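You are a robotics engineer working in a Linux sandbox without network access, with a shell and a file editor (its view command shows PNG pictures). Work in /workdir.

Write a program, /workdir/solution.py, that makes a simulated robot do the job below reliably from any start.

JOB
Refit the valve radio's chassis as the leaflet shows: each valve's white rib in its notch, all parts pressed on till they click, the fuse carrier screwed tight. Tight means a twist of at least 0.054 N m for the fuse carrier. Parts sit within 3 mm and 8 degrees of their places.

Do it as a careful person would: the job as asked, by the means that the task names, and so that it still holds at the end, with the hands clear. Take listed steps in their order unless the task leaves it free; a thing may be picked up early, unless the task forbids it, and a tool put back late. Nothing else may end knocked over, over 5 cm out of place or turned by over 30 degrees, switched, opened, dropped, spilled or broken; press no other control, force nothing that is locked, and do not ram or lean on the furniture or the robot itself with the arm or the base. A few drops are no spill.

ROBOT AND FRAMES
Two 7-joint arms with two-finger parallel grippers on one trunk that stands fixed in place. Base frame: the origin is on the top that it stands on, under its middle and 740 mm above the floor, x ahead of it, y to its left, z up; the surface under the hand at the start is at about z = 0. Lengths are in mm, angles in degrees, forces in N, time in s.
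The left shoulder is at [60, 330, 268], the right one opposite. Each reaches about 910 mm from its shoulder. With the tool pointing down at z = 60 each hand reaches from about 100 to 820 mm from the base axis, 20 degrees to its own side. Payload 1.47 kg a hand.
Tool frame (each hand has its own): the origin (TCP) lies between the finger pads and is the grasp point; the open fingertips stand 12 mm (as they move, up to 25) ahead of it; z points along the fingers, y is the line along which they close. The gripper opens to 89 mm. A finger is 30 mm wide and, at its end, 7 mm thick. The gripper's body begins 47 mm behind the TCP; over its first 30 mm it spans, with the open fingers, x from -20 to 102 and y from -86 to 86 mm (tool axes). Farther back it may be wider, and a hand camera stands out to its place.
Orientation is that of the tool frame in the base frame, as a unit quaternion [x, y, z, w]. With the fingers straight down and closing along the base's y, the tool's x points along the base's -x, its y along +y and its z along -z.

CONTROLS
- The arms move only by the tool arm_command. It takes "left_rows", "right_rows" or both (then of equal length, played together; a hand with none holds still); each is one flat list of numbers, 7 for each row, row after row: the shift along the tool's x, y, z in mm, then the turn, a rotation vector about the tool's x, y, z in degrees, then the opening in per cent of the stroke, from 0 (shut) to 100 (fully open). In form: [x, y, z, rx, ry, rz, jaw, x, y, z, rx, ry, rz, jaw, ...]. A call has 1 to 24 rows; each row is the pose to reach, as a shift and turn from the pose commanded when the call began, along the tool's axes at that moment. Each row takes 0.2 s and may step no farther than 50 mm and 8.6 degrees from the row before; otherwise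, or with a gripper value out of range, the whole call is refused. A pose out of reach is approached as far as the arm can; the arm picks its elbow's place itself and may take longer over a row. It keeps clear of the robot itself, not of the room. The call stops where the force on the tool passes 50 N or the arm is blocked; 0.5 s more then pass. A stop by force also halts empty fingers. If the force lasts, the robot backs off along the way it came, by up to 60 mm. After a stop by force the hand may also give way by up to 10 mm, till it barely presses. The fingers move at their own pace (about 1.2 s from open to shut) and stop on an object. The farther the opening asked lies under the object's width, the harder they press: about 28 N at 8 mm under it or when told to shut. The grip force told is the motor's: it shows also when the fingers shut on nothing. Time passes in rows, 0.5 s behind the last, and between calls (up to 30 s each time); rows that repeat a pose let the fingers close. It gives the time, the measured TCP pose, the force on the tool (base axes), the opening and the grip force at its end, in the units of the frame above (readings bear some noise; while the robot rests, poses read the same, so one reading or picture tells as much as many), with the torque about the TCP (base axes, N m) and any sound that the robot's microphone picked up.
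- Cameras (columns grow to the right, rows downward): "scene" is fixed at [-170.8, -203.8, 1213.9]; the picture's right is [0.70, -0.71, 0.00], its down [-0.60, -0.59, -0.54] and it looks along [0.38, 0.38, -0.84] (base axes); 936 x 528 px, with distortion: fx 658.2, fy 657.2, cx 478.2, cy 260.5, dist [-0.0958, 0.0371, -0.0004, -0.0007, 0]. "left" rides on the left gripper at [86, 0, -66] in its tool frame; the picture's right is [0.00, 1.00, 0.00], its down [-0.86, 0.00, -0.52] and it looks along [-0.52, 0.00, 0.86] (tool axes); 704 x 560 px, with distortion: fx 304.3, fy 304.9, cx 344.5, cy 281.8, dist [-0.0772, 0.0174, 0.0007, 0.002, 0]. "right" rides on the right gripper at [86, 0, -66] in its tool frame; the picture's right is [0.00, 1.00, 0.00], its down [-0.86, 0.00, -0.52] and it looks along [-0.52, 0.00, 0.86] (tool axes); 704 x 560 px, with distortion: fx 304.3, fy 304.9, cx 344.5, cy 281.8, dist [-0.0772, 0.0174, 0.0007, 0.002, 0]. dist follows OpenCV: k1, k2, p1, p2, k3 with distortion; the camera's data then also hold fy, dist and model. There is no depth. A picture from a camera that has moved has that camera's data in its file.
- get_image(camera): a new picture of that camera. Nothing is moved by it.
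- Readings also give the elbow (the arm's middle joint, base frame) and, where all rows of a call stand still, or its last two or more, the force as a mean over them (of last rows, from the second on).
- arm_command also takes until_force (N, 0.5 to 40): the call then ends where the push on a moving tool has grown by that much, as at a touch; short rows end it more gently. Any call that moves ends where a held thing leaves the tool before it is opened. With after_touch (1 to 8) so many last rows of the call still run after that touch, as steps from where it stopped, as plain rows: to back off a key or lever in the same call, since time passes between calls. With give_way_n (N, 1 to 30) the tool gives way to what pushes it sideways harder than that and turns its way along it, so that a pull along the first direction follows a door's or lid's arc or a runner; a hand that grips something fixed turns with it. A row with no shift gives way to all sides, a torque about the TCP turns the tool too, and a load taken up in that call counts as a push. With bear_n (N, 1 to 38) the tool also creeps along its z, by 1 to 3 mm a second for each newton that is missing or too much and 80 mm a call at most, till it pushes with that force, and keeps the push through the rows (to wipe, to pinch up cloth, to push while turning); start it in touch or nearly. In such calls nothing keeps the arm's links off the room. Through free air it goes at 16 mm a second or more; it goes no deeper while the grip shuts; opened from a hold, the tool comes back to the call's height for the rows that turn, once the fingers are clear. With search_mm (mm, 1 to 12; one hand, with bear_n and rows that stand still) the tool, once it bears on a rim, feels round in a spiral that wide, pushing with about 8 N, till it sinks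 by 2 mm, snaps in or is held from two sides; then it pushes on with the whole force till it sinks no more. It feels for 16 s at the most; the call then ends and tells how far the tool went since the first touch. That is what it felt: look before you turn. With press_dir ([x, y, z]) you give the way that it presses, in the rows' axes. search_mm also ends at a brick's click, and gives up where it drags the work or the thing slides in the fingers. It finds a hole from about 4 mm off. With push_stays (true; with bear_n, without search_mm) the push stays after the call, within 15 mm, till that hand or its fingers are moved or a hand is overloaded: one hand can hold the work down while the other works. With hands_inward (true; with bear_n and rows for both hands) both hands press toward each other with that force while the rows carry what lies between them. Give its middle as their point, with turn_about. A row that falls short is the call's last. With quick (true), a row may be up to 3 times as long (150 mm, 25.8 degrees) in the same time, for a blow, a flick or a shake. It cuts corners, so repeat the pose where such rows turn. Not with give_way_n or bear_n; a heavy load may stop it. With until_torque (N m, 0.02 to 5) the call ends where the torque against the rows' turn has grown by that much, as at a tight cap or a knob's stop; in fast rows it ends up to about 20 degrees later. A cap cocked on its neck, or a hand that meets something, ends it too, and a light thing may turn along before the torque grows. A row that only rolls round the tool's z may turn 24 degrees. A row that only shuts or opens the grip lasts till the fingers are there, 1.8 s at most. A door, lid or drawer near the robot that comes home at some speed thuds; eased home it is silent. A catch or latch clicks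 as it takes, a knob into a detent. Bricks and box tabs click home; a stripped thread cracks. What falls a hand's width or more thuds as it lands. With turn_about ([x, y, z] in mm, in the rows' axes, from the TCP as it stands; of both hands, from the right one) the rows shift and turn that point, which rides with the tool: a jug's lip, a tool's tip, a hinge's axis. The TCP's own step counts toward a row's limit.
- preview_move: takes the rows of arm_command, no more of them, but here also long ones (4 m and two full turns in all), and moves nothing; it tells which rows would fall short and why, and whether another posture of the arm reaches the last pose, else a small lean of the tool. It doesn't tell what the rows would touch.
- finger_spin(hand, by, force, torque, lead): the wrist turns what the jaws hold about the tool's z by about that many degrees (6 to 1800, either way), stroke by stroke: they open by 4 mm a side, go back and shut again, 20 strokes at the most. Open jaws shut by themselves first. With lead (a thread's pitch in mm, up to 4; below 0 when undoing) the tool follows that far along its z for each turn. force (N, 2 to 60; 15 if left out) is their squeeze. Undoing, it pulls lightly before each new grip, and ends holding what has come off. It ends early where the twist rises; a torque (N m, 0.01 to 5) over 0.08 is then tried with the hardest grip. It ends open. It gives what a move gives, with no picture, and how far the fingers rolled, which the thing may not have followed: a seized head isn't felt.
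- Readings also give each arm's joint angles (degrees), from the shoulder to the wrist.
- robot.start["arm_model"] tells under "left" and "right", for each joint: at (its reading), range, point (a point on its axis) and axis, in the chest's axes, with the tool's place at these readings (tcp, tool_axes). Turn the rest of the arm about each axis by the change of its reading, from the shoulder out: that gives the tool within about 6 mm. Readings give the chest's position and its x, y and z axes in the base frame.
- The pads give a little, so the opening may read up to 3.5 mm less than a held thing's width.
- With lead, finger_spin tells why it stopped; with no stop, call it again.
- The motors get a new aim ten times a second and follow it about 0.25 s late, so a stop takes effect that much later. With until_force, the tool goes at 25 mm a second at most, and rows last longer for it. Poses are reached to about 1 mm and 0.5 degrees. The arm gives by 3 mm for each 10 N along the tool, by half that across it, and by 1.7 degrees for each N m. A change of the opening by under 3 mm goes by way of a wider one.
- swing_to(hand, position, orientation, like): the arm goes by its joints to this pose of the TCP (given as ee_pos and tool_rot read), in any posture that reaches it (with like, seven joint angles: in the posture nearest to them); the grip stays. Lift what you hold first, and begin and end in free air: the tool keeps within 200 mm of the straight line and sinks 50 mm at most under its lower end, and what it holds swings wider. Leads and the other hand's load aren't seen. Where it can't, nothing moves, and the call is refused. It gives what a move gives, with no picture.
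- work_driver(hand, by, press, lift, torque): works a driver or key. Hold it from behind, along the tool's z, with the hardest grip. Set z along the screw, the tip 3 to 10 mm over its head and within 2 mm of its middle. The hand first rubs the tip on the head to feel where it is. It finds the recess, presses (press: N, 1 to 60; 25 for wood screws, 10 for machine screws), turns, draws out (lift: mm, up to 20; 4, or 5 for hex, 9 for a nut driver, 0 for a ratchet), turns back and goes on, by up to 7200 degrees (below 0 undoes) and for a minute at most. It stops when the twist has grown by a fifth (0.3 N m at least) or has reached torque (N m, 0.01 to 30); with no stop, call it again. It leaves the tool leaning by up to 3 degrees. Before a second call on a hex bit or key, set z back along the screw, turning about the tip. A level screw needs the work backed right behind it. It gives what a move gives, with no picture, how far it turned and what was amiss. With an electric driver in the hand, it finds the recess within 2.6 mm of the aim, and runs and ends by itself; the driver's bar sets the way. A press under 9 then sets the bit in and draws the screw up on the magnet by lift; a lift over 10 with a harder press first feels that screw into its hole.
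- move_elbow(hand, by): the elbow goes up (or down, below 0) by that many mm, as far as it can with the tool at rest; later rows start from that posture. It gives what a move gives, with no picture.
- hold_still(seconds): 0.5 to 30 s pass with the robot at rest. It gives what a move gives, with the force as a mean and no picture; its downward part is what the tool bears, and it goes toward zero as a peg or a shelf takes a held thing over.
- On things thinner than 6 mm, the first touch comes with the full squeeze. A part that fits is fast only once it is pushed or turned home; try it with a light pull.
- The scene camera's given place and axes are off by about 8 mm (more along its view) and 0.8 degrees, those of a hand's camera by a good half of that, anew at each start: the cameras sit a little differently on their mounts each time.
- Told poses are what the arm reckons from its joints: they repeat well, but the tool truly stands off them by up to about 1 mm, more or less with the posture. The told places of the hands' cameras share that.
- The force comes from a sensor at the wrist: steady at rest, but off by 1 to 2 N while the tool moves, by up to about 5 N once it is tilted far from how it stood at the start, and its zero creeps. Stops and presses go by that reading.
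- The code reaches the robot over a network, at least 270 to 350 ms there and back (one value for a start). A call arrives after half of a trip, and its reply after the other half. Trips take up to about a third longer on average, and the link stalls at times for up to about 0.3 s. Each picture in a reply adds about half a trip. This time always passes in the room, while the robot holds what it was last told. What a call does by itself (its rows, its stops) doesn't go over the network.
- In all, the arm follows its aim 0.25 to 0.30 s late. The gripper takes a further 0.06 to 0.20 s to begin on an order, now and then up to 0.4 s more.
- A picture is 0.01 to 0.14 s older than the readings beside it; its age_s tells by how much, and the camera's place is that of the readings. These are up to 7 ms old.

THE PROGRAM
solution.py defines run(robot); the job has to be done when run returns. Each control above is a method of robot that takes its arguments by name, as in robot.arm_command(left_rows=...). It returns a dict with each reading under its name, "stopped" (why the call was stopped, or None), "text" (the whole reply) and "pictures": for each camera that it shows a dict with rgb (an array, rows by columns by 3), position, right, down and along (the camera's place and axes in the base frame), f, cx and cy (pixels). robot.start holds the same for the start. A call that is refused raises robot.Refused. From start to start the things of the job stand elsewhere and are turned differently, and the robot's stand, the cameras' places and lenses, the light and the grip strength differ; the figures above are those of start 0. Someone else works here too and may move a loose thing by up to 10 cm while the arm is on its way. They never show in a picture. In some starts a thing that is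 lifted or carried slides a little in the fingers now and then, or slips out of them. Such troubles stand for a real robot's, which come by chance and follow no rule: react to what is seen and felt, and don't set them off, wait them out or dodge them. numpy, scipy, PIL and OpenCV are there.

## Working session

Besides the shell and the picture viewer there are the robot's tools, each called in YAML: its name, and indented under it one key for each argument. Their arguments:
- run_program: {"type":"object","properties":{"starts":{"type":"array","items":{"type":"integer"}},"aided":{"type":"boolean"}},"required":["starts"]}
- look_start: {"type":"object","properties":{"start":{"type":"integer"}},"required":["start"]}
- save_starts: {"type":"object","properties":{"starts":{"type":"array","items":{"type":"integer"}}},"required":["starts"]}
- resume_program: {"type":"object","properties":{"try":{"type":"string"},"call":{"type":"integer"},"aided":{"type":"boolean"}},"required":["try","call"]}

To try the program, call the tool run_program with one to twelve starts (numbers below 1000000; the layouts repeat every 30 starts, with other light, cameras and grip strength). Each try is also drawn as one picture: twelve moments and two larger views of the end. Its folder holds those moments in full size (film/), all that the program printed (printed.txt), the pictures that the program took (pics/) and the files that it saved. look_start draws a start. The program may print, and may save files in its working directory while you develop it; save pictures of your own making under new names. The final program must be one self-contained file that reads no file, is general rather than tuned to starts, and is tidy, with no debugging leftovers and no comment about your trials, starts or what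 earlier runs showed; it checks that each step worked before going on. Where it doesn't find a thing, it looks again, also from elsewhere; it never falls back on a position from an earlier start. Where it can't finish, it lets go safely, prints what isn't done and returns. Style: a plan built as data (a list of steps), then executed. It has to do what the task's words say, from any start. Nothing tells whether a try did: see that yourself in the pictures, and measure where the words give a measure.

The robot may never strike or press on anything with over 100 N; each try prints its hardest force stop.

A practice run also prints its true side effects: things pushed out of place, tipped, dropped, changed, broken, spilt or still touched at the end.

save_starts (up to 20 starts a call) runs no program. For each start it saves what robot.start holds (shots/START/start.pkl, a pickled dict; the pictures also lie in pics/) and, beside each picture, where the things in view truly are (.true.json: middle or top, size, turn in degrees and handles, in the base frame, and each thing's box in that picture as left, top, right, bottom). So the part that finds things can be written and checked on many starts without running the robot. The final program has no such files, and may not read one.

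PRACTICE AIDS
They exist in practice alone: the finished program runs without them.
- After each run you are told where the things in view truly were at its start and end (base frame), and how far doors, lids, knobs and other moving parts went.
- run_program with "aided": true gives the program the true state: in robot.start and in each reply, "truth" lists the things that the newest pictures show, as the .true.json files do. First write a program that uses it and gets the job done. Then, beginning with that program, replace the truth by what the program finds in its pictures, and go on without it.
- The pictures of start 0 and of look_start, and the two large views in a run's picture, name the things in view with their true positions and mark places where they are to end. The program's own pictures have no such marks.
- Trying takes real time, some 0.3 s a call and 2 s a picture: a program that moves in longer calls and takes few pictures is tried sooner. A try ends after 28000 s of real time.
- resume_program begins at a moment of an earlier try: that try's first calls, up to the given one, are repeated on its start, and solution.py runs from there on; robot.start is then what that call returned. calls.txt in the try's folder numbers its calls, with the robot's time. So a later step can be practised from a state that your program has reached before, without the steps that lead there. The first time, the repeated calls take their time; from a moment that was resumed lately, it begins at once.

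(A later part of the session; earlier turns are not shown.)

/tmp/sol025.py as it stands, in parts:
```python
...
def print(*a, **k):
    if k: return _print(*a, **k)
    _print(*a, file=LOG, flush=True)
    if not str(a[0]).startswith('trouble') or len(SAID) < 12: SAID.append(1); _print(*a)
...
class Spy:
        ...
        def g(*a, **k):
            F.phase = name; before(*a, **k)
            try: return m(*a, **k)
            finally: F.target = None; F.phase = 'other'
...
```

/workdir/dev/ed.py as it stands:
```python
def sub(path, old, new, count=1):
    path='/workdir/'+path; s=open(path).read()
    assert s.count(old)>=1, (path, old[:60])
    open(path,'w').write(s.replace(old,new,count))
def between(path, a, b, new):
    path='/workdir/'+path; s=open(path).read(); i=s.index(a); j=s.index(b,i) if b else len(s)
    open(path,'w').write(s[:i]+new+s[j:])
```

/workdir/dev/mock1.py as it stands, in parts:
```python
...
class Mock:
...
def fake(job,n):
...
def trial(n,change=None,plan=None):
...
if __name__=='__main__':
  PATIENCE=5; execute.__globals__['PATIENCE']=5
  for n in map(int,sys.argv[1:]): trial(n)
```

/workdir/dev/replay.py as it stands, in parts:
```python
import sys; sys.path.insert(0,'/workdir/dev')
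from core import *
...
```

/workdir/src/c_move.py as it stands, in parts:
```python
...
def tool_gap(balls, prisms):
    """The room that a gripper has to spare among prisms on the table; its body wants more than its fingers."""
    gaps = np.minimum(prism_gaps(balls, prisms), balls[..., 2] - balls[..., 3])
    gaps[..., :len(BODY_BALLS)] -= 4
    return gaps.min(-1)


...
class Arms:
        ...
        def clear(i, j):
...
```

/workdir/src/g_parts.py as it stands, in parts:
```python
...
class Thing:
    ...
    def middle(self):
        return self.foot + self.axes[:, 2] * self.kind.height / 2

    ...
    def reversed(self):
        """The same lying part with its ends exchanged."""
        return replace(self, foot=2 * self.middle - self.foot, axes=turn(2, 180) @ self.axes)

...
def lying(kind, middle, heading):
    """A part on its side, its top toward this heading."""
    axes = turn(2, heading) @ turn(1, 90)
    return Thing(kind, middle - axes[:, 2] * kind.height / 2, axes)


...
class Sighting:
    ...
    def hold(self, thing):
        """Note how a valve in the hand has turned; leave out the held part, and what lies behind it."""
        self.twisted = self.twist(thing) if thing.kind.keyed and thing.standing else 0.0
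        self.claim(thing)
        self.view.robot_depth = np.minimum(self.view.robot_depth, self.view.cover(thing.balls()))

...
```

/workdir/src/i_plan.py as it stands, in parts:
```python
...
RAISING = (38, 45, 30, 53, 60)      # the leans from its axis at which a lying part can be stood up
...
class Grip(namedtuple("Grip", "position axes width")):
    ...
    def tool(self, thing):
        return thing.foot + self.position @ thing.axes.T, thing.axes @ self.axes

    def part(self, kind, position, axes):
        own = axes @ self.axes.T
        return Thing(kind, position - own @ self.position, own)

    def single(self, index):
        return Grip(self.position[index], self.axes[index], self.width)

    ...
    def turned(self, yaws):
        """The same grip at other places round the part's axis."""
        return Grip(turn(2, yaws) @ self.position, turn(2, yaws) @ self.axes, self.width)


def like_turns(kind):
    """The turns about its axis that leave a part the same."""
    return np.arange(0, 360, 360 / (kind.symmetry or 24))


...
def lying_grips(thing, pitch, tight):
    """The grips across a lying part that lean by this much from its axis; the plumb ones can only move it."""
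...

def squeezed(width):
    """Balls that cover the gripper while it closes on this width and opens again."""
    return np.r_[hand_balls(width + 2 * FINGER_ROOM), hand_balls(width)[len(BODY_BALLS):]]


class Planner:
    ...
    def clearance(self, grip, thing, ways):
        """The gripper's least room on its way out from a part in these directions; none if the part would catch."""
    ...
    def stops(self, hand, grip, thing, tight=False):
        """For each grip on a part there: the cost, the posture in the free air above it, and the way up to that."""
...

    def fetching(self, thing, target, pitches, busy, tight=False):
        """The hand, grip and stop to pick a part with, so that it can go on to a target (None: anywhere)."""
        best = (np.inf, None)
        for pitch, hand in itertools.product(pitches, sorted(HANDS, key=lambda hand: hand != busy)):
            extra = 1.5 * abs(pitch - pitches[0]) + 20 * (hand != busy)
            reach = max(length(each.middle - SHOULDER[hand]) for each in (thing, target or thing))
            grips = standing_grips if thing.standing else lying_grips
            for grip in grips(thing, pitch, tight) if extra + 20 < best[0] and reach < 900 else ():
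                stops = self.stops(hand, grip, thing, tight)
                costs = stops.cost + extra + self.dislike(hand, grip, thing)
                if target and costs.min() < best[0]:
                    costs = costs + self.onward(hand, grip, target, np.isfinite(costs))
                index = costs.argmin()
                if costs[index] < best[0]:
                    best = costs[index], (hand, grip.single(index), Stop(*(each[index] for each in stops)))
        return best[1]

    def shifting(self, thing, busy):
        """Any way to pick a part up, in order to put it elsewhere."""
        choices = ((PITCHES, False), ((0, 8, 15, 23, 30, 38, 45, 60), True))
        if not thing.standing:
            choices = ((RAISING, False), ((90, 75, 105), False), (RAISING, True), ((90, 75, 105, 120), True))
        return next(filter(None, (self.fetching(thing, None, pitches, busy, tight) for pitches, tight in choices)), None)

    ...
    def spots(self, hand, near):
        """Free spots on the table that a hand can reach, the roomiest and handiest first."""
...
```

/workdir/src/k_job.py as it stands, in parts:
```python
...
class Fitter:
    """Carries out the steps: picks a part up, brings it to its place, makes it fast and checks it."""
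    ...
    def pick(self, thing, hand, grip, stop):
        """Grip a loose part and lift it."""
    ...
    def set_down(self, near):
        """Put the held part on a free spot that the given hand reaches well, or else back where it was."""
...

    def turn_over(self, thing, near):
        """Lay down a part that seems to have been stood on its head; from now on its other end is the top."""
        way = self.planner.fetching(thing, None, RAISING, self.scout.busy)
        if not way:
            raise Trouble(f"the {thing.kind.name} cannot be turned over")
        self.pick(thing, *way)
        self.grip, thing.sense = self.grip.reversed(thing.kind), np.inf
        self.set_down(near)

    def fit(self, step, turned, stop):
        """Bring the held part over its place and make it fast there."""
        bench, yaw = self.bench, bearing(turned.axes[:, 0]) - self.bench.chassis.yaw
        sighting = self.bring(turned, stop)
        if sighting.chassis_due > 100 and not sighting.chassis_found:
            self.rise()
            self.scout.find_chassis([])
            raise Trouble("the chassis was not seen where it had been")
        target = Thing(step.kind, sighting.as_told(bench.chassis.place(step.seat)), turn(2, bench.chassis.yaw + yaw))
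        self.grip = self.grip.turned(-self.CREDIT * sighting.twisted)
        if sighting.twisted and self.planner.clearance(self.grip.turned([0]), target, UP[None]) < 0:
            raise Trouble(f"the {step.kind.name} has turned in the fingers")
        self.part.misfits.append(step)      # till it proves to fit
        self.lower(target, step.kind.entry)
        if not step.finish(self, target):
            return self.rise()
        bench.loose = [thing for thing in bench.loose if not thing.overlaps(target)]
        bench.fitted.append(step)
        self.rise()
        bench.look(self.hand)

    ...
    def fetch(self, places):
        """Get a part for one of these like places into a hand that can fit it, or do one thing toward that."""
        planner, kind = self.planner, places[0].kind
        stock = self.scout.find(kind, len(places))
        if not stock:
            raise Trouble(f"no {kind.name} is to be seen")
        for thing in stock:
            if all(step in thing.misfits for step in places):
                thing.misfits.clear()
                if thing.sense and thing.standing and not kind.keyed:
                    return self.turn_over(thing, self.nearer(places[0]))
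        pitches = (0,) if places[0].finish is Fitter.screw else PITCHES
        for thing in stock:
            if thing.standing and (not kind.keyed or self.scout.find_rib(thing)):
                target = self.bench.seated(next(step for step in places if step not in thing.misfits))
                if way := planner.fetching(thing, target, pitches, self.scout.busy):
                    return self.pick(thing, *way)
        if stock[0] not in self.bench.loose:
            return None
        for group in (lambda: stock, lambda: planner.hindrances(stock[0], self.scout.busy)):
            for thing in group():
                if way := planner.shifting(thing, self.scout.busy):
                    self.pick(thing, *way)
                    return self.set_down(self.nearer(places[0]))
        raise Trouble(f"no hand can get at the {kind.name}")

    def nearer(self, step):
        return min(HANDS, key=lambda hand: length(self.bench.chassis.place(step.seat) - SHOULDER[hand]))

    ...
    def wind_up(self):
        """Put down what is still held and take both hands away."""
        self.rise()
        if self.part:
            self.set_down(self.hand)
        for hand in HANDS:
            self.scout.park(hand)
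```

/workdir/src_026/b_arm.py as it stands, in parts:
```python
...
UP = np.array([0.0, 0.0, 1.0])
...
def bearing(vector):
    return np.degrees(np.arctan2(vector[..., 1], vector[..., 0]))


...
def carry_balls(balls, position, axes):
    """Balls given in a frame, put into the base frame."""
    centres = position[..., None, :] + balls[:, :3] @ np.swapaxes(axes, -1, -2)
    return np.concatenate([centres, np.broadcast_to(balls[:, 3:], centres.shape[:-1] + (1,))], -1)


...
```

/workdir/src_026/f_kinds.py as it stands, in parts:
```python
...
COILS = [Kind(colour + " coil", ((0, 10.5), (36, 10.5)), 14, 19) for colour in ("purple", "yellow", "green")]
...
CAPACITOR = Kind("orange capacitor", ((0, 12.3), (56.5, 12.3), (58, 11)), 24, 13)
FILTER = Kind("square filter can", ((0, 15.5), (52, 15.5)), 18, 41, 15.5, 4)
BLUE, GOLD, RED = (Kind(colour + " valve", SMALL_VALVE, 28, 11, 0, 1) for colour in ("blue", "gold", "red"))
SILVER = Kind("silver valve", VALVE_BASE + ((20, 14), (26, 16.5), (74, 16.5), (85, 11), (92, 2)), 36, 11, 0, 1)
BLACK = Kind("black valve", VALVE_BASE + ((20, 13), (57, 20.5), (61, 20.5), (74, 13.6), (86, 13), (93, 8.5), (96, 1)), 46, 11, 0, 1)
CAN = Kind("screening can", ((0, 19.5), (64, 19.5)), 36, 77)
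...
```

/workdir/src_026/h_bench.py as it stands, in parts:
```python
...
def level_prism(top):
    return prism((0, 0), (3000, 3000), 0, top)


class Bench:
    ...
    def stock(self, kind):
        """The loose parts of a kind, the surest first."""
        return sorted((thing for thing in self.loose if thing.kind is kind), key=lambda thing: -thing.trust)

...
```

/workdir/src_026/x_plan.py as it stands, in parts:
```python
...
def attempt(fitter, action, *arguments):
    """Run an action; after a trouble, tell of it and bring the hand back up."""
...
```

```bash
cd /workdir; cat > dev/x_lay.py <<'EOF'
_execute2 = execute
def execute(F):
    b = F.bench; rng = np.random.default_rng(int(abs(b.chassis.state[12]) * 1000))
    plain = [CAN, CAPACITOR, FILTER, COILS[rng.integers(3)]]; plain = [plain[i] for i in rng.permutation(4)]
    for i, kind in enumerate([plain[0], plain[1] if rng.random() < .6 else [BLUE, GOLD, SILVER, BLACK][rng.integers(4)]]):
        for thing in [t for t in b.stock(kind) if t.standing and t.trust > 1][:2]:
            way = F.planner.fetching(thing, None, RAISING, F.scout.busy)
            if not way or not attempt(F, F.pick, thing, *way): continue
            if i == 0 or not kind.keyed: F.grip = F.grip.reversed(kind)
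            else: F.grip = F.grip.reversed(kind); F.part.kind = kind
            thing.sense = np.inf
            if not attempt(F, F.set_down, F.hand): attempt(F, F.set_down, F.hand)
            laid = [t for t in b.loose if t.sense == np.inf and t.kind is kind]
            print('LAID', kind.name, 'wrong' if i == 0 else 'forgotten', [(t.middle, bearing(-t.axes[:, 2]).round()) for t in laid])
            if i: b.loose = [t for t in b.loose if t not in laid]
            break
    _execute2(F)
EOF
cd dev; cat > t75.py <<'EOF'
from mock1 import *
def change(job):
    b=job.bench
    for k in (CAN,CAPACITOR,FILTER,COILS[0],BLUE):
        t=b.stock(k)[0]; ok=attempt(job,job.turn_over,t,'left'); print(k.name,ok,[(x.middle.round(),x.axes[:,2].round(1)) for x in b.loose if x.sense and x.kind is k])
        if job.part: print('still held'); job.hold(None,None)
execute.__globals__['PATIENCE']=5
for n in map(int,sys.argv[1:]): trial(n,change)
EOF
export OMP_NUM_THREADS=1; (timeout 500 python3 t75.py 2 > /tmp/m1.txt 2>&1 &  timeout 500 python3 t75.py 9 > /tmp/m2.txt 2>&1; wait); cut -c1-350 /tmp/m1.txt /tmp/m2.txt
```

```text
trouble: there is no free spot for the screening can
screening can False []
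still held
trouble: there is no free spot for the orange capacitor
orange capacitor False []
still held
trouble: there is no free spot for the square filter can
square filter can False []
still held
trouble: there is no free spot for the purple coil
purple coil False []
still held
trouble: there is no free spot for the blue valve
blue valve False []
still held
trouble: no purple coil is to be seen
trouble: no purple coil is to be seen
trouble: no purple coil is to be seen
trouble: no purple coil is to be seen
trouble: no purple coil is to be seen
2 3 cpu 78 sim 167 swings 20 l38 <screening> l38 <orange> l30 <filter> l38 <purple> l38[30] <blue> l15 l l
trouble: there is no free spot for the screening can
screening can False []
still held
trouble: there is no free spot for the orange capacitor
orange capacitor False []
still held
trouble: there is no free spot for the square filter can
square filter can False []
still held
trouble: there is no free spot for the purple coil
purple coil False []
still held
trouble: there is no free spot for the blue valve
blue valve False []
still held
trouble: no purple coil is to be seen
trouble: no purple coil is to be seen
trouble: no purple coil is to be seen
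trouble: no purple coil is to be seen
trouble: no purple coil is to be seen
9 3 cpu 84 sim 176 swings 23 l38 <screening> l38 <orange> l38 <filter> l38 <purple> l38[75] <blue> l l l
```

```bash
cd /workdir; cat > /tmp/e1.py <<'EOF'
import sys; sys.path.insert(0,'/workdir/dev')
from ed import *
sub('src/i_plan.py','''def squeezed(width):''','''def laying_grips(thing, pitch, tight):
    """The grips on a standing part with which it can be laid down."""
    laid = lying(thing.kind, thing.kind.radius * UP, 0)
    for grip in lying_grips(laid, pitch, tight):
        room = tool_gap(carry_balls(squeezed(grip.width), *grip.tool(laid)), [level_prism(0)])
        if room.max() > 1.5:
            yield grip.single(room.argmax()).turned(like_turns(thing.kind))


def squeezed(width):''')
sub('src/i_plan.py','def fetching(self, thing, target, pitches, busy, tight=False):','def fetching(self, thing, target, pitches, busy, tight=False, grips=None):')
sub('src/i_plan.py','''        best = (np.inf, None)
''','''        best, grips = (np.inf, None), grips or (standing_grips if thing.standing else lying_grips)
''')
sub('src/i_plan.py','''            grips = standing_grips if thing.standing else lying_grips
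''','')
between('src/k_job.py','    def turn_over(','    def fit(self, step','''    def turn_over(self, thing, near):
        """Lay down a part that seems to stand on its head, so that its other end counts as the top, or else move it."""
        way = self.planner.fetching(thing, None, RAISING, self.scout.busy, grips=laying_grips)
        if way:
            self.pick(thing, *way)
            self.grip, thing.sense, thing.misfits = self.grip.reversed(thing.kind), np.inf, []
        elif thing.foot[2] > 5 and (way := self.planner.shifting(thing, self.scout.busy)):
            self.pick(thing, *way)
        else:
            return thing.misfits.clear()
        self.set_down(near)

''')
sub('src/k_job.py','''                thing.misfits.clear()
                if thing.sense and thing.standing and not kind.keyed:
                    return self.turn_over(thing, self.nearer(places[0]))
''','''                if thing.sense and thing.standing and not kind.keyed:
                    return self.turn_over(thing, self.nearer(places[0]))
                thing.misfits.clear()
''')
sub('dev/x_lay.py','RAISING, F.scout.busy)','RAISING, F.scout.busy, grips=laying_grips)')
EOF
python3 /tmp/e1.py; cd dev; export OMP_NUM_THREADS=1; (timeout 500 python3 t75.py 2 > /tmp/m1.txt 2>&1 &  timeout 500 python3 t75.py 9 > /tmp/m2.txt 2>&1; wait); cut -c1-450 /tmp/m1.txt /tmp/m2.txt
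```

```text
screening can True [(array([ 570., -120.,   20.]), array([ 0.4, -0.9,  0. ]))]
orange capacitor True [(array([ 90., 150.,  12.]), array([-1. ,  0.1,  0. ]))]
square filter can True [(array([ 354., -208.,   16.]), array([-0.9,  0.4,  0. ]))]
purple coil True [(array([ 60., 600.,  10.]), array([1., 0., 0.]))]
blue valve True []
2 20 cpu 33 sim 1065 swings 159 r38 <screening> r38 <orange> r38 <filter> l38 <purple> l15 l l l38 <purple> l l l15 l30 <fuse> l l15 l l38 <orange> l l l38 <filter> l l[-0] l15[-0] l[15] l[15] l15[15] l15 l r38 <screening> r
trouble: there is no free spot for the screening can
screening can False []
still held
orange capacitor True [(array([ 480., -300.,   12.]), array([ 0.1, -1. ,  0. ]))]
trouble: there is no free spot for the square filter can
square filter can False []
still held
purple coil True [(array([ 450., -210.,   10.]), array([ 0.3, -1. ,  0. ]))]
blue valve True []
trouble: no square filter can is to be seen
trouble: no square filter can is to be seen
trouble: no square filter can is to be seen
trouble: no square filter can is to be seen
trouble: no square filter can is to be seen
9 11 cpu 44 sim 536 swings 63 r38 <screening> r38 <orange> r30 <filter> r45 <purple> r r r r38 <purple> r r l l l r r38 <orange> r r
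```

```bash
cd /workdir/dev; cat > t76.py <<'EOF'
from mock1 import *
n=9; m=Mock(n); job=m.job=Fitter(m); fake(job,n); b=job.bench; P=job.planner; m.floor=None
for k in (CAN,FILTER):
    t=b.stock(k)[0]; hand,grip,stop=P.fetching(t,None,RAISING,None,grips=laying_grips); g=grip.reversed(k); print(k.name,hand,grip.position,grip.axes[:,2],grip.axes[:,0])
    print([ (s[:2].round(),) for s in P.spots(hand,'left')[:12]], len(P.spots(hand,hand)))
    for spot in P.spots(hand,'left')[:3]:
        for h in (0,90,180,270):
            tg=lying(k,spot+k.radius*UP,h); gg=g.turned(like_turns(k))
            print(spot,h,bool(P.fetching(tg,None,RAISING[:3],hand)),P.clearance(gg,tg,np.tile(UP,(len(gg.axes),1))).max().round(1),P.stops(hand,gg,tg).cost.min())
EOF
export OMP_NUM_THREADS=1; python3 t76.py
```

```text
screening can right [-8.68  0.   30.24] [ 0.62  0.   -0.79] [-0.79  0.   -0.62]
[(array([240., -90.]),), (array([330., 240.]),), (array([  90., -150.]),), (array([ 300., -240.]),), (array([ 450., -210.]),), (array([ 270., -300.]),), (array([210., 240.]),), (array([ 450., -300.]),), (array([330., 330.]),), (array([390., 330.]),)] 16
[240. -90.   0.] 0 False -8.9 inf
[240. -90.   0.] 90 False -15.3 inf
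[240. -90.   0.] 180 False -23.1 inf
[240. -90.   0.] 270 False -17.4 inf
[330. 240.   0.] 0 False -23.3 inf
[330. 240.   0.] 90 True -22.6 inf
[330. 240.   0.] 180 False -25.1 inf
[330. 240.   0.] 270 False -9.1 inf
[  90. -150.    0.] 0 False 3.0 52.10876100158349
[  90. -150.    0.] 90 False 3.0 inf
[  90. -150.    0.] 180 True -17.5 inf
[  90. -150.    0.] 270 False -20.8 inf
square filter can right [-11.52   0.    31.79] [ 0.5   0.   -0.87] [-0.87  0.   -0.5 ]
[(array([240., -90.]),), (array([330., 240.]),), (array([  90., -150.]),), (array([ 300., -240.]),), (array([ 450., -210.]),), (array([ 270., -300.]),), (array([210., 240.]),), (array([ 450., -300.]),), (array([330., 330.]),), (array([390., 330.]),)] 16
[240. -90.   0.] 0 False -14.6 inf
[240. -90.   0.] 90 False -24.3 inf
[240. -90.   0.] 180 False -33.6 inf
[240. -90.   0.] 270 False -32.8 inf
[330. 240.   0.] 0 False -30.8 inf
[330. 240.   0.] 90 True -40.0 inf
[330. 240.   0.] 180 False -24.6 inf
[330. 240.   0.] 270 False -7.3 inf
[  90. -150.    0.] 0 False 3.0 inf
[  90. -150.    0.] 90 False 0.9 inf
[  90. -150.    0.] 180 True -29.0 inf
[  90. -150.    0.] 270 False -38.0 inf
```

```bash
cd /workdir; cat > /tmp/e1.py <<'EOF'
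import sys; sys.path.insert(0,'/workdir/dev')
from ed import *
between('src/k_job.py','    def turn_over(','    def fit(self, step','''    def turn_over(self, thing, near):
        """Lay down a part that seems to stand on its head, so that its other end counts as the top."""
        way = self.planner.fetching(thing, None, RAISING, self.scout.busy, grips=laying_grips)
        if not way and thing.foot[2] > 5 and (way := self.planner.shifting(thing, self.scout.busy)):
            self.pick(thing, *way)
            return self.set_down(near)
        thing.misfits.clear()
        if way:
            self.pick(thing, *way)
            upright, self.grip, thing.sense = self.grip, self.grip.reversed(thing.kind), np.inf
            try:
                self.set_down(near)
            finally:
                self.grip = self.part and upright

''')
sub('dev/x_lay.py','''            if i == 0 or not kind.keyed: F.grip = F.grip.reversed(kind)
            else: F.grip = F.grip.reversed(kind); F.part.kind = kind
            thing.sense = np.inf
            if not attempt(F, F.set_down, F.hand): attempt(F, F.set_down, F.hand)
''','''            F.grip = F.grip.reversed(kind); thing.sense = np.inf
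            if not attempt(F, F.set_down, F.hand):
                if F.part: F.grip = F.grip.reversed(kind); thing.sense = 0; attempt(F, F.set_down, F.hand)
                break
''')
EOF
python3 /tmp/e1.py; cd dev; export OMP_NUM_THREADS=1; sed -i "s/        if job.part: print('still held'); job.hold(None,None)/        if job.part: job.set_down('left')/" t75.py; timeout 500 python3 t75.py 9 | cut -c1-450; cd ..; dev/build.sh dev dev/x_lay.py
```

```text
trouble: there is no free spot for the screening can
screening can False []
orange capacitor True [(array([ 480., -300.,   12.]), array([ 0.1, -1. ,  0. ]))]
trouble: there is no free spot for the square filter can
square filter can False []
purple coil True [(array([ 450., -210.,   10.]), array([ 0.3, -1. ,  0. ]))]
blue valve True []
9 20 cpu 53 sim 902 swings 113 r38 <screening> <screening> r38 <orange> r30 <filter> <filter> r45 <purple> r r r r38 <purple> r r l l l r r38 <orange> r r r15 l[-0] l[-0] l[-0] l15[-0] l[-0] l15 l15 l
175327 solution.py
```

run_program:
  starts: [271,298,290,272,273,276,283,286,287,289]
  aided: true

```text
start 271: the program ran to its end; ended at 1838 s after 867 calls; force stops 0; side effects: none; picture: runs/027_start271/film.png
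truly, at the start (base frame, mm): radio chassis middle [340.0, 100.0, 48.0], turned -90.0 degrees; red valve middle [170.0, 408.0, 14.0], turned 129.0 degrees; screening can middle [513.0, -166.0, 32.0], turned -6.0 degrees; gold valve middle [280.0, 411.0, 38.0], turned 11.0 degrees; screening can middle [109.0, -210.0, 32.0], turned 75.0 degrees; screening can middle [215.0, -183.0, 32.0], turned 54.0 degrees; square filter can middle [192.0, 118.0, 26.0], turned 143.0 degrees; square filter can middle [315.0, -257.0, 26.0], turned -102.0 degrees; black valve middle [503.0, 350.0, 48.0], turned -85.0 degrees; silver valve middle [243.0, 311.0, 46.0], turned 94.0 degrees; orange capacitor middle [100.0, -9.0, 29.0], turned 77.0 degrees; orange capacitor middle [305.0, -173.0, 29.0], turned -139.0 degrees; fuse carrier middle [481.0, 153.0, 14.0], turned -62.0 degrees; white voltage link middle [380.0, -303.0, 12.0], turned 8.0 degrees; green wave coil middle [328.0, 412.0, 18.0], turned -178.0 degrees; yellow wave coil middle [174.0, 235.0, 18.0], turned -139.0 degrees
truly, at the end (base frame, mm): radio chassis middle [338.0, 100.0, 48.0], turned -90.0 degrees; red valve middle [350.0, 235.0, 83.0], turned -90.0 degrees; screening can middle [350.0, 235.0, 77.0], turned 114.0 degrees; gold valve middle [350.0, 115.0, 83.0], turned -94.0 degrees; screening can middle [350.0, -5.0, 77.0], turned 0.0 degrees; blue valve middle [350.0, -5.0, 83.0], turned -89.0 degrees; screening can middle [350.0, 115.0, 77.0], turned -19.0 degrees; square filter can middle [350.0, 55.0, 71.0], turned -180.0 degrees; square filter can middle [350.0, 175.0, 71.0], turned 0.0 degrees; black valve middle [413.0, 235.0, 93.0], turned -91.0 degrees; silver valve middle [413.0, 172.0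, 91.0], turned -87.0 degrees; orange capacitor middle [414.0, 112.0, 75.0], turned 81.0 degrees; orange capacitor middle [413.0, 55.0, 74.0], turned 37.0 degrees; fuse carrier middle [414.0, -46.0, 97.0], turned -104.0 degrees; white voltage link middle [414.0, -9.0, 95.0], turned 90.0 degrees; green wave coil middle [276.0, 248.0, 63.0], turned -180.0 degrees
trouble: things round the square filter can are not as they were
LAID orange capacitor forgotten [(array([269.0, 540.0,  12.3]), np.float64(0.0))]
trouble: the brown knob is not seen where it was
trouble: the purple coil is not seen where it was
trouble: things round the white voltage link are not as they were
trouble: things round the white voltage link are not as they were
trouble: the orange capacitor does not click home
POP ['gold valve']
trouble: the valve under the can has come loose
POP ['blue valve']
trouble: the valve under the can has come loose
POP ['blue valve']
20 of 20 parts are fitted
time 1837.7 cpu 147

start 298: the program ran to its end; ended at 1509 s after 694 calls; force stops 0; side effects: none; picture: runs/027_start298/film.png
truly, at the start (base frame, mm): radio chassis middle [347.0, -52.0, 48.0], turned -89.0 degrees; red valve middle [412.0, 189.0, 38.0], turned 139.0 degrees; screening can middle [460.0, -273.0, 32.0], turned -98.0 degrees; gold valve middle [109.0, 55.0, 38.0], turned 25.0 degrees; screening can middle [147.0, -231.0, 32.0], turned -177.0 degrees; blue valve middle [178.0, 335.0, 38.0], turned 87.0 degrees; screening can middle [267.0, -329.0, 32.0], turned -27.0 degrees; square filter can middle [111.0, -29.0, 26.0], turned 111.0 degrees; square filter can middle [320.0, -429.0, 26.0], turned -92.0 degrees; black valve middle [117.0, 169.0, 48.0], turned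 -70.0 degrees; orange capacitor middle [155.0, -401.0, 29.0], turned -5.0 degrees; orange capacitor middle [183.0, -350.0, 29.0], turned -88.0 degrees; fuse carrier middle [202.0, 286.0, 14.0], turned 156.0 degrees; white voltage link middle [325.0, -334.0, 12.0], turned -119.0 degrees; green wave coil middle [554.0, 293.0, 18.0], turned 42.0 degrees; yellow wave coil middle [338.0, 204.0, 18.0], turned 23.0 degrees
truly, at the end (base frame, mm): radio chassis middle [346.0, -52.0, 48.0], turned -89.0 degrees; red valve middle [357.0, 83.0, 83.0], turned -91.0 degrees; screening can middle [357.0, 83.0, 77.0], turned -48.0 degrees; gold valve middle [358.0, -37.0, 83.0], turned -88.0 degrees; screening can middle [358.0, -37.0, 77.0], turned -81.0 degrees; blue valve middle [359.0, -157.0, 83.0], turned -92.0 degrees; screening can middle [359.0, -157.0, 77.0], turned -37.0 degrees; square filter can middle [358.0, 23.0, 71.0], turned 91.0 degrees; square filter can middle [359.0, -97.0, 71.0], turned 1.0 degrees; black valve middle [420.0, 84.0, 93.0], turned -94.0 degrees; silver valve middle [421.0, 21.0, 91.0], turned -93.0 degrees; orange capacitor middle [422.0, -96.0, 75.0], turned 87.0 degrees; orange capacitor middle [421.0, -40.0, 74.0], turned -33.0 degrees; fuse carrier middle [424.0, -197.0, 97.0], turned 52.0 degrees; white voltage link middle [423.0, -160.0, 95.0], turned -90.0 degrees; green wave coil middle [283.0, 95.0, 63.0], turned 12.0 degrees
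LAID square filter can wrong [(array([ 390.6, -389.7,   15.5]), np.float64(-100.0))]
LAID screening can forgotten [(array([ 329.9, -389.3,   19.5]), np.float64(72.0))]
trouble: the left arm's swing was stopped: stopped (left hand): the arm was blocked (upper arm on something outside); the commanded pose is now the measured one
trouble: the left arm's swing was stopped: stopped (left hand): the arm was blocked (upper arm on something outside); the commanded pose is now the measured one
trouble: the left arm's swing was stopped: stopped (left hand): the arm was blocked; the commanded pose is now the measured one
trouble: the left arm's swing was stopped: stopped (left hand): the arm was blocked (upper arm on something outside); the commanded pose is now the measured one
trouble: the left arm's swing was stopped: stopped (left hand): the arm was blocked (upper arm on something outside); the commanded pose is now the measured one
trouble: the left arm's swing was stopped: stopped (left hand): the arm was blocked (upper arm on something outside); the commanded pose is now the measured one
trouble: things round the white voltage link are not as they were
trouble: the square filter can is not seen where it was
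trouble: the square filter can is not seen where it was
trouble: the square filter can is not seen where it was
20 of 20 parts are fitted
time 1508.8 cpu 144

start 290: the program ran to its end; ended at 1837 s after 760 calls; force stops 0; side effects: none; picture: runs/027_start290/film.png
truly, at the start (base frame, mm): radio chassis middle [340.0, -50.0, 48.0], turned -90.0 degrees; red valve middle [532.0, 323.0, 38.0], turned -119.0 degrees; screening can middle [277.0, -302.0, 32.0], turned -11.0 degrees; gold valve middle [383.0, 264.0, 38.0], turned -174.0 degrees; screening can middle [615.0, -346.0, 32.0], turned -134.0 degrees; blue valve middle [541.0, 236.0, 38.0], turned 46.0 degrees; screening can middle [497.0, -330.0, 32.0], turned -147.0 degrees; square filter can middle [484.0, -459.0, 26.0], turned 124.0 degrees; square filter can middle [479.0, -178.0, 26.0], turned -86.0 degrees; black valve middle [408.0, 202.0, 48.0], turned 26.0 degrees; silver valve middle [404.0, 461.0, 46.0], turned 11.0 degrees; orange capacitor middle [330.0, -386.0, 29.0], turned 123.0 degrees; orange capacitor middle [172.0, -135.0, 29.0], turned -177.0 degrees; fuse carrier middle [339.0, 357.0, 14.0], turned -77.0 degrees; green wave coil middle [349.0, 168.0, 18.0], turned -93.0 degrees; yellow wave coil middle [195.0, 252.0, 18.0], turned -28.0 degrees
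truly, at the end (base frame, mm): radio chassis middle [338.0, -48.0, 48.0], turned -90.0 degrees; red valve middle [350.0, 87.0, 83.0], turned -87.0 degrees; screening can middle [350.0, -33.0, 77.0], turned 169.0 degrees; gold valve middle [349.0, -33.0, 83.0], turned -93.0 degrees; screening can middle [350.0, 87.0, 77.0], turned -52.0 degrees; blue valve middle [349.0, -153.0, 83.0], turned -87.0 degrees; screening can middle [349.0, -153.0, 77.0], turned -72.0 degrees; square filter can middle [349.0, -93.0, 71.0], turned 180.0 degrees; square filter can middle [350.0, 27.0, 71.0], turned -90.0 degrees; black valve middle [413.0, 86.0, 93.0], turned -88.0 degrees; silver valve middle [413.0, 23.0, 91.0], turned -90.0 degrees; orange capacitor middle [412.0, -37.0, 75.0], turned -178.0 degrees; orange capacitor middle [412.0, -95.0, 75.0], turned -119.0 degrees; fuse carrier middle [413.0, -195.0, 97.0], turned -139.0 degrees; white voltage link middle [413.0, -158.0, 95.0], turned -90.0 degrees; green wave coil middle [276.0, 100.0, 63.0], turned -93.0 degrees
LAID yellow coil wrong [(array([195.5, 253.2,  10.5]), np.float64(59.0))]
trouble: there is no free spot for the screening can
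trouble: the brown knob is not seen where it was
trouble: things round the brown knob are not as they were
trouble: the yellow coil does not click home
trouble: things round the blue valve are not as they were
trouble: the silver valve does not click home
POP ['red valve']
trouble: the valve under the can has come loose
20 of 20 parts are fitted
time 1837.2 cpu 157

start 272: the program ran to its end; ended at 1814 s after 864 calls; force stops 0; side effects: none; picture: runs/027_start272/film.png
truly, at the start (base frame, mm): radio chassis middle [340.0, 150.0, 48.0], turned -90.0 degrees; red valve middle [454.0, 438.0, 38.0], turned 111.0 degrees; screening can middle [421.0, -183.0, 32.0], turned 22.0 degrees; gold valve middle [475.0, 173.0, 38.0], turned 91.0 degrees; screening can middle [136.0, -137.0, 32.0], turned 38.0 degrees; blue valve middle [331.0, 457.0, 38.0], turned 81.0 degrees; screening can middle [410.0, -72.0, 32.0], turned -6.0 degrees; square filter can middle [354.0, -208.0, 26.0], turned -51.0 degrees; square filter can middle [255.0, -71.0, 26.0], turned -136.0 degrees; black valve middle [237.0, 650.0, 48.0], turned 169.0 degrees; silver valve middle [554.0, 577.0, 46.0], turned 36.0 degrees; orange capacitor middle [426.0, -270.0, 29.0], turned -7.0 degrees; orange capacitor middle [358.0, -143.0, 29.0], turned 175.0 degrees; fuse carrier middle [178.0, 345.0, 14.0], turned 76.0 degrees; white voltage link middle [578.0, -14.0, 12.0], turned -165.0 degrees; green wave coil middle [225.0, 365.0, 18.0], turned 51.0 degrees
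truly, at the end (base frame, mm): radio chassis middle [339.0, 150.0, 48.0], turned -90.0 degrees; red valve middle [350.0, 285.0, 83.0], turned -90.0 degrees; screening can middle [351.0, 285.0, 77.0], turned 97.0 degrees; gold valve middle [351.0, 165.0, 83.0], turned -93.0 degrees; screening can middle [351.0, 165.0, 77.0], turned 23.0 degrees; blue valve middle [351.0, 45.0, 83.0], turned -89.0 degrees; screening can middle [351.0, 45.0, 77.0], turned 9.0 degrees; square filter can middle [351.0, 105.0, 71.0], turned 0.0 degrees; square filter can middle [351.0, 225.0, 71.0], turned -90.0 degrees; black valve middle [414.0, 285.0, 93.0], turned -89.0 degrees; silver valve middle [414.0, 222.0, 91.0], turned -90.0 degrees; orange capacitor middle [414.0, 107.0, 75.0], turned 108.0 degrees; orange capacitor middle [414.0, 163.0, 75.0], turned -125.0 degrees; fuse carrier middle [415.0, 4.0, 97.0], turned 18.0 degrees; white voltage link middle [415.0, 41.0, 95.0], turned -89.0 degrees; green wave coil middle [277.0, 298.0, 63.0], turned 35.0 degrees
trouble: the hand does not get down to the orange capacitor
LAID orange capacitor wrong [(array([120.0, 599.6,  12.3]), np.float64(168.0))]
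LAID black valve forgotten [(array([302.2, 600.6,  20.5]), np.float64(3.0))]
trouble: the white voltage link is not seen where it was
trouble: the orange capacitor does not click home
trouble: things round the square filter can are not as they were
trouble: the chassis was not seen where it had been
20 of 20 parts are fitted
time 1814.3 cpu 150

start 273: the program ran to its end; ended at 2015 s after 947 calls; force stops 0; side effects: none; picture: runs/027_start273/film.png
truly, at the start (base frame, mm): radio chassis middle [209.0, 23.0, 48.0], turned -89.0 degrees; red valve middle [442.0, 110.0, 38.0], turned -70.0 degrees; screening can middle [382.0, 16.0, 32.0], turned 89.0 degrees; screening can middle [515.0, -232.0, 32.0], turned 35.0 degrees; blue valve middle [250.0, 368.0, 38.0], turned -23.0 degrees; screening can middle [253.0, -214.0, 32.0], turned -76.0 degrees; square filter can middle [325.0, -208.0, 26.0], turned -123.0 degrees; square filter can middle [407.0, -176.0, 26.0], turned 147.0 degrees; black valve middle [364.0, 249.0, 48.0], turned -89.0 degrees; silver valve middle [389.0, 172.0, 46.0], turned -134.0 degrees; orange capacitor middle [458.0, -45.0, 29.0], turned -177.0 degrees; orange capacitor middle [346.0, -275.0, 29.0], turned -86.0 degrees; fuse carrier middle [175.0, 285.0, 14.0], turned -65.0 degrees; white voltage link middle [364.0, -41.0, 12.0], turned 137.0 degrees; green wave coil middle [264.0, 257.0, 18.0], turned 159.0 degrees; yellow wave coil middle [323.0, 317.0, 18.0], turned 9.0 degrees
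truly, at the end (base frame, mm): radio chassis middle [209.0, 23.0, 48.0], turned -88.0 degrees; red valve middle [217.0, 158.0, 83.0], turned -89.0 degrees; screening can middle [217.0, 158.0, 77.0], turned 105.0 degrees; gold valve middle [220.0, 38.0, 83.0], turned -88.0 degrees; screening can middle [220.0, 38.0, 77.0], turned 51.0 degrees; blue valve middle [223.0, -82.0, 83.0], turned -89.0 degrees; screening can middle [223.0, -82.0, 77.0], turned 30.0 degrees; square filter can middle [218.0, 98.0, 71.0], turned -89.0 degrees; square filter can middle [222.0, -22.0, 71.0], turned 92.0 degrees; black valve middle [280.0, 160.0, 93.0], turned -89.0 degrees; silver valve middle [282.0, 97.0, 91.0], turned -90.0 degrees; orange capacitor middle [285.0, -19.0, 75.0], turned 151.0 degrees; orange capacitor middle [283.0, 37.0, 75.0], turned -145.0 degrees; fuse carrier middle [288.0, -121.0, 97.0], turned -136.0 degrees; white voltage link middle [287.0, -84.0, 95.0], turned 91.0 degrees; green wave coil middle [421.0, 451.0, 11.0], turned 2.0 degrees
LAID green coil wrong [(array([479.4, 507.1,  10.5]), np.float64(-21.0))]
LAID orange capacitor forgotten [(array([420.8, 328.5,  12.3]), np.float64(135.0))]
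trouble: the green coil is not seen where it was
trouble: the green coil is not seen where it was
trouble: no green coil is to be seen
trouble: the green coil is not seen where it was
trouble: no hand can get at the green coil
trouble: no hand can get at the green coil
trouble: no hand can get at the green coil
trouble: no hand can get at the green coil
trouble: no hand can get at the green coil
trouble: no hand can get at the green coil
GIVEN UP green coil (-148, -62, 45)
19 of 19 parts are fitted
time 2014.5 cpu 230

start 276: the program ran to its end; ended at 1533 s after 692 calls; force stops 0; side effects: none; picture: runs/027_start276/film.png
truly, at the start (base frame, mm): radio chassis middle [340.0, 50.0, 48.0], turned -90.0 degrees; red valve middle [118.0, 104.0, 38.0], turned 102.0 degrees; screening can middle [457.0, -234.0, 32.0], turned -100.0 degrees; gold valve middle [312.0, 296.0, 38.0], turned 141.0 degrees; screening can middle [306.0, -319.0, 32.0], turned -96.0 degrees; blue valve middle [373.0, 298.0, 38.0], turned 56.0 degrees; screening can middle [344.0, -185.0, 32.0], turned -105.0 degrees; square filter can middle [158.0, -227.0, 26.0], turned 171.0 degrees; square filter can middle [105.0, -125.0, 26.0], turned -2.0 degrees; black valve middle [105.0, 214.0, 48.0], turned -179.0 degrees; silver valve middle [289.0, 483.0, 46.0], turned 82.0 degrees; orange capacitor middle [190.0, -3.0, 29.0], turned 157.0 degrees; orange capacitor middle [135.0, -41.0, 29.0], turned -80.0 degrees; fuse carrier middle [266.0, 534.0, 14.0], turned 91.0 degrees; white voltage link middle [503.0, -301.0, 12.0], turned -142.0 degrees; green wave coil middle [520.0, 407.0, 18.0], turned -93.0 degrees
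truly, at the end (base frame, mm): radio chassis middle [339.0, 50.0, 48.0], turned -90.0 degrees; screening can middle [351.0, 185.0, 77.0], turned -25.0 degrees; gold valve middle [350.0, 65.0, 83.0], turned -90.0 degrees; screening can middle [351.0, 65.0, 77.0], turned 10.0 degrees; blue valve middle [351.0, -55.0, 83.0], turned -88.0 degrees; screening can middle [351.0, -55.0, 77.0], turned 164.0 degrees; square filter can middle [351.0, 5.0, 71.0], turned 90.0 degrees; square filter can middle [351.0, 125.0, 71.0], turned 0.0 degrees; black valve middle [414.0, 185.0, 93.0], turned -91.0 degrees; silver valve middle [414.0, 122.0, 91.0], turned -87.0 degrees; orange capacitor middle [413.0, 64.0, 75.0], turned -114.0 degrees; orange capacitor middle [414.0, 5.0, 75.0], turned -65.0 degrees; fuse carrier middle [415.0, -96.0, 97.0], turned -56.0 degrees; white voltage link middle [415.0, -59.0, 95.0], turned 90.0 degrees; green wave coil middle [277.0, 198.0, 63.0], turned -167.0 degrees; yellow wave coil middle [277.0, 153.0, 63.0], turned -99.0 degrees
trouble: there is no free spot for the screening can
LAID purple coil forgotten [(array([450.2, 389.2,  10.5]), np.float64(9.0))]
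trouble: the purple coil is not seen where it was
trouble: the fingers closed to 8.2 mm, not on the purple coil
trouble: the purple coil is not seen where it was
trouble: things round the purple coil are not as they were
trouble: the fingers closed to 16.0 mm, not on the purple coil
trouble: the purple coil is not seen where it was
trouble: the purple coil is not seen where it was
trouble: the purple coil is not seen where it was
20 of 20 parts are fitted
time 1533.2 cpu 153

start 283: the program ran to its end; ended at 2747 s after 1270 calls; force stops 0; side effects: none; picture: runs/027_start283/film.png
truly, at the start (base frame, mm): radio chassis middle [290.0, 100.0, 48.0], turned -90.0 degrees; red valve middle [428.0, 308.0, 38.0], turned -13.0 degrees; screening can middle [340.0, -142.0, 32.0], turned -90.0 degrees; gold valve middle [411.0, 514.0, 38.0], turned 112.0 degrees; screening can middle [206.0, -254.0, 32.0], turned -89.0 degrees; blue valve middle [338.0, 366.0, 38.0], turned 100.0 degrees; screening can middle [478.0, -192.0, 32.0], turned 82.0 degrees; square filter can middle [119.0, 173.0, 26.0], turned -25.0 degrees; square filter can middle [119.0, -200.0, 26.0], turned -87.0 degrees; black valve middle [276.0, 362.0, 48.0], turned 131.0 degrees; silver valve middle [278.0, 458.0, 46.0], turned 21.0 degrees; orange capacitor middle [435.0, -29.0, 29.0], turned 122.0 degrees; orange capacitor middle [177.0, -196.0, 29.0], turned 4.0 degrees; white voltage link middle [103.0, 45.0, 12.0], turned 52.0 degrees; green wave coil middle [431.0, 422.0, 18.0], turned -13.0 degrees; yellow wave coil middle [37.0, 167.0, 18.0], turned 52.0 degrees
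truly, at the end (base frame, mm): radio chassis middle [290.0, 100.0, 48.0], turned -90.0 degrees; red valve middle [301.0, 235.0, 83.0], turned -89.0 degrees; screening can middle [302.0, 235.0, 77.0], turned -60.0 degrees; gold valve middle [301.0, 115.0, 83.0], turned -89.0 degrees; screening can middle [302.0, 115.0, 77.0], turned -29.0 degrees; blue valve middle [301.0, -5.0, 83.0], turned -88.0 degrees; screening can middle [302.0, -5.0, 77.0], turned 172.0 degrees; square filter can middle [302.0, 175.0, 71.0], turned 0.0 degrees; square filter can middle [540.0, 481.0, 26.0], turned 45.0 degrees; black valve middle [365.0, 235.0, 93.0], turned -91.0 degrees; silver valve middle [365.0, 172.0, 91.0], turned -90.0 degrees; orange capacitor middle [366.0, 112.0, 75.0], turned 136.0 degrees; orange capacitor middle [365.0, 55.0, 75.0], turned 4.0 degrees; fuse carrier middle [366.0, -46.0, 97.0], turned -174.0 degrees; white voltage link middle [366.0, -9.0, 95.0], turned 90.0 degrees; green wave coil middle [228.0, 248.0, 63.0], turned 30.0 degrees
LAID green coil wrong [(array([239.5, 570.5,  10.5]), np.float64(8.0))]
LAID square filter can forgotten [(array([ 361.0, -268.3,   15.5]), np.float64(-35.0))]
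trouble: the green coil is not seen where it was
trouble: the green coil is not seen where it was
trouble: the green coil is not seen where it was
trouble: the green coil is not seen where it was
trouble: the green coil is not seen where it was
trouble: things round the green coil are not as they were
trouble: the green coil is not seen where it was
trouble: the green coil does not click home
trouble: things round the square filter can are not as they were
trouble: the square filter can is not seen where it was
GIVEN UP square filter can (45, 12, 45)
19 of 19 parts are fitted
time 2746.6 cpu 249

start 286: the program ran to its end; ended at 2194 s after 874 calls; force stops 0; side effects: none; picture: runs/027_start286/film.png
truly, at the start (base frame, mm): radio chassis middle [213.0, 41.0, 48.0], turned -96.0 degrees; red valve middle [428.0, 271.0, 38.0], turned 117.0 degrees; screening can middle [465.0, -124.0, 32.0], turned -97.0 degrees; gold valve middle [291.0, 519.0, 38.0], turned -149.0 degrees; screening can middle [431.0, 38.0, 32.0], turned -4.0 degrees; blue valve middle [268.0, 279.0, 38.0], turned 58.0 degrees; screening can middle [547.0, -231.0, 32.0], turned 148.0 degrees; square filter can middle [286.0, -342.0, 26.0], turned 166.0 degrees; square filter can middle [234.0, -241.0, 26.0], turned -46.0 degrees; black valve middle [430.0, 200.0, 48.0], turned -150.0 degrees; silver valve middle [478.0, 472.0, 46.0], turned 130.0 degrees; orange capacitor middle [376.0, -112.0, 29.0], turned 16.0 degrees; orange capacitor middle [400.0, -197.0, 29.0], turned -42.0 degrees; fuse carrier middle [524.0, 284.0, 14.0], turned -107.0 degrees; white voltage link middle [225.0, -177.0, 12.0], turned -86.0 degrees; green wave coil middle [56.0, 236.0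, 18.0], turned -97.0 degrees
truly, at the end (base frame, mm): radio chassis middle [212.0, 41.0, 48.0], turned -96.0 degrees; red valve middle [237.0, 174.0, 83.0], turned -96.0 degrees; screening can middle [238.0, 174.0, 77.0], turned -133.0 degrees; gold valve middle [225.0, 55.0, 83.0], turned -94.0 degrees; screening can middle [226.0, 55.0, 77.0], turned 69.0 degrees; blue valve middle [213.0, -65.0, 83.0], turned -95.0 degrees; screening can middle [213.0, -65.0, 77.0], turned -143.0 degrees; square filter can middle [232.0, 114.0, 71.0], turned -96.0 degrees; square filter can middle [322.0, -297.0, 16.0], turned 75.0 degrees; black valve middle [301.0, 168.0, 93.0], turned -98.0 degrees; silver valve middle [294.0, 105.0, 91.0], turned -97.0 degrees; orange capacitor middle [287.0, 46.0, 75.0], turned 70.0 degrees; orange capacitor middle [283.0, -11.0, 75.0], turned -17.0 degrees; fuse carrier middle [273.0, -112.0, 97.0], turned -155.0 degrees; white voltage link middle [277.0, -75.0, 95.0], turned -96.0 degrees; green wave coil middle [166.0, 195.0, 63.0], turned -12.0 degrees
LAID square filter can wrong [(array([ 419.6, -329.0,   15.5]), np.float64(-44.0))]
LAID screening can forgotten [(array([ 480.8, -298.5,   19.5]), np.float64(-40.0))]
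trouble: things round the brown knob are not as they were
trouble: the orange capacitor is not seen where it was
trouble: the orange capacitor is not seen where it was
trouble: the square filter can is not seen where it was
trouble: things round the square filter can are not as they were
trouble: things round the square filter can are not as they were
trouble: the square filter can is not seen where it was
trouble: the square filter can is not seen where it was
trouble: the square filter can does not click home
trouble: the square filter can does not click home
GIVEN UP square filter can (45, 12, 45)
19 of 19 parts are fitted
time 2193.9 cpu 177

start 287: the program ran to its end; ended at 1320 s after 582 calls; force stops 0; side effects: none; picture: runs/027_start287/film.png
truly, at the start (base frame, mm): radio chassis middle [259.0, 40.0, 48.0], turned 178.0 degrees; red valve middle [538.0, 437.0, 38.0], turned 145.0 degrees; screening can middle [559.0, -171.0, 32.0], turned 85.0 degrees; gold valve middle [471.0, 395.0, 38.0], turned 58.0 degrees; screening can middle [337.0, -156.0, 32.0], turned 52.0 degrees; blue valve middle [357.0, 408.0, 38.0], turned 25.0 degrees; screening can middle [115.0, -126.0, 32.0], turned -28.0 degrees; square filter can middle [180.0, -135.0, 26.0], turned 122.0 degrees; black valve middle [265.0, 367.0, 48.0], turned -72.0 degrees; silver valve middle [64.0, 221.0, 46.0], turned 154.0 degrees; orange capacitor middle [471.0, -117.0, 29.0], turned 123.0 degrees; orange capacitor middle [477.0, 8.0, 29.0], turned 71.0 degrees; white voltage link middle [467.0, -189.0, 12.0], turned 156.0 degrees; green wave coil middle [458.0, 262.0, 18.0], turned 79.0 degrees; yellow wave coil middle [457.0, 475.0, 18.0], turned 5.0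 degrees; purple wave coil middle [270.0, 224.0, 18.0], turned 142.0 degrees
truly, at the end (base frame, mm): radio chassis middle [259.0, 40.0, 48.0], turned 178.0 degrees; red valve middle [393.0, 23.0, 83.0], turned -179.0 degrees; screening can middle [393.0, 23.0, 77.0], turned 97.0 degrees; gold valve middle [273.0, 28.0, 83.0], turned 179.0 degrees; screening can middle [273.0, 28.0, 77.0], turned 148.0 degrees; blue valve middle [153.0, 33.0, 83.0], turned 175.0 degrees; screening can middle [153.0, 33.0, 77.0], turned -16.0 degrees; square filter can middle [333.0, 25.0, 71.0], turned 178.0 degrees; square filter can middle [213.0, 30.0, 71.0], turned 88.0 degrees; black valve middle [391.0, -40.0, 93.0], turned 177.0 degrees; silver valve middle [328.0, -37.0, 91.0], turned 178.0 degrees; orange capacitor middle [210.0, -33.0, 75.0], turned 59.0 degrees; orange capacitor middle [268.0, -34.0, 75.0], turned 38.0 degrees; fuse carrier middle [110.0, -30.0, 97.0], turned 14.0 degrees; white voltage link middle [147.0, -31.0, 95.0], turned 177.0 degrees; green wave coil middle [409.0, 97.0, 63.0], turned 62.0 degrees
trouble: there is no free spot for the square filter can
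LAID screening can forgotten [(array([360.0, 270.0,  19.5]), np.float64(-117.0))]
trouble: the purple coil is not seen where it was
trouble: the purple coil is not seen where it was
20 of 20 parts are fitted
time 1320.2 cpu 141

start 289: the program ran to its end; ended at 1234 s after 553 calls; force stops 0; side effects: none; picture: runs/027_start289/film.png
truly, at the start (base frame, mm): radio chassis middle [387.0, 309.0, 48.0], turned 89.0 degrees; red valve middle [287.0, 649.0, 38.0], turned 141.0 degrees; screening can middle [498.0, -4.0, 32.0], turned 28.0 degrees; gold valve middle [283.0, 738.0, 38.0], turned -1.0 degrees; screening can middle [156.0, -53.0, 32.0], turned 109.0 degrees; blue valve middle [201.0, 762.0, 38.0], turned -28.0 degrees; screening can middle [426.0, 3.0, 32.0], turned -174.0 degrees; square filter can middle [221.0, 191.0, 26.0], turned -70.0 degrees; square filter can middle [252.0, 15.0, 26.0], turned 57.0 degrees; black valve middle [174.0, 412.0, 48.0], turned 101.0 degrees; silver valve middle [464.0, 543.0, 46.0], turned -170.0 degrees; orange capacitor middle [580.0, 85.0, 29.0], turned 151.0 degrees; orange capacitor middle [594.0, -26.0, 29.0], turned -149.0 degrees; fuse carrier middle [157.0, 650.0, 14.0], turned -70.0 degrees; green wave coil middle [91.0, 595.0, 18.0], turned 45.0 degrees; yellow wave coil middle [454.0, 842.0, 18.0], turned 174.0 degrees
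truly, at the end (base frame, mm): radio chassis middle [387.0, 309.0, 48.0], turned 89.0 degrees; red valve middle [374.0, 174.0, 83.0], turned 90.0 degrees; screening can middle [373.0, 174.0, 77.0], turned -2.0 degrees; gold valve middle [375.0, 294.0, 83.0], turned 92.0 degrees; screening can middle [375.0, 294.0, 77.0], turned 124.0 degrees; blue valve middle [376.0, 414.0, 83.0], turned 91.0 degrees; screening can middle [376.0, 414.0, 77.0], turned -160.0 degrees; square filter can middle [374.0, 234.0, 71.0], turned -1.0 degrees; square filter can middle [375.0, 354.0, 71.0], turned 179.0 degrees; black valve middle [310.0, 175.0, 93.0], turned 91.0 degrees; silver valve middle [311.0, 238.0, 91.0], turned 90.0 degrees; orange capacitor middle [311.0, 298.0, 75.0], turned -164.0 degrees; orange capacitor middle [313.0, 354.0, 75.0], turned 166.0 degrees; fuse carrier middle [312.0, 456.0, 97.0], turned -82.0 degrees; white voltage link middle [312.0, 419.0, 95.0], turned 89.0 degrees; green wave coil middle [447.0, 160.0, 63.0], turned -166.0 degrees
LAID purple coil wrong [(array([ 60.0, 719.6,  10.5]), np.float64(46.0))]
LAID silver valve forgotten [(array([391.8, 600.0,  16.5]), np.float64(-50.0))]
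trouble: the purple coil is not seen where it was
trouble: the purple coil is not seen where it was
trouble: the purple coil is not seen where it was
trouble: the purple coil is not seen where it was
trouble: things round the purple coil are not as they were
trouble: the purple coil is not seen where it was
trouble: things round the purple coil are not as they were
trouble: the fingers closed to 10.1 mm, not on the purple coil
trouble: things round the purple coil are not as they were
trouble: the purple coil is not seen where it was
GIVEN UP purple coil (-58, -62, 45)
19 of 19 parts are fitted
time 1233.5 cpu 106
```

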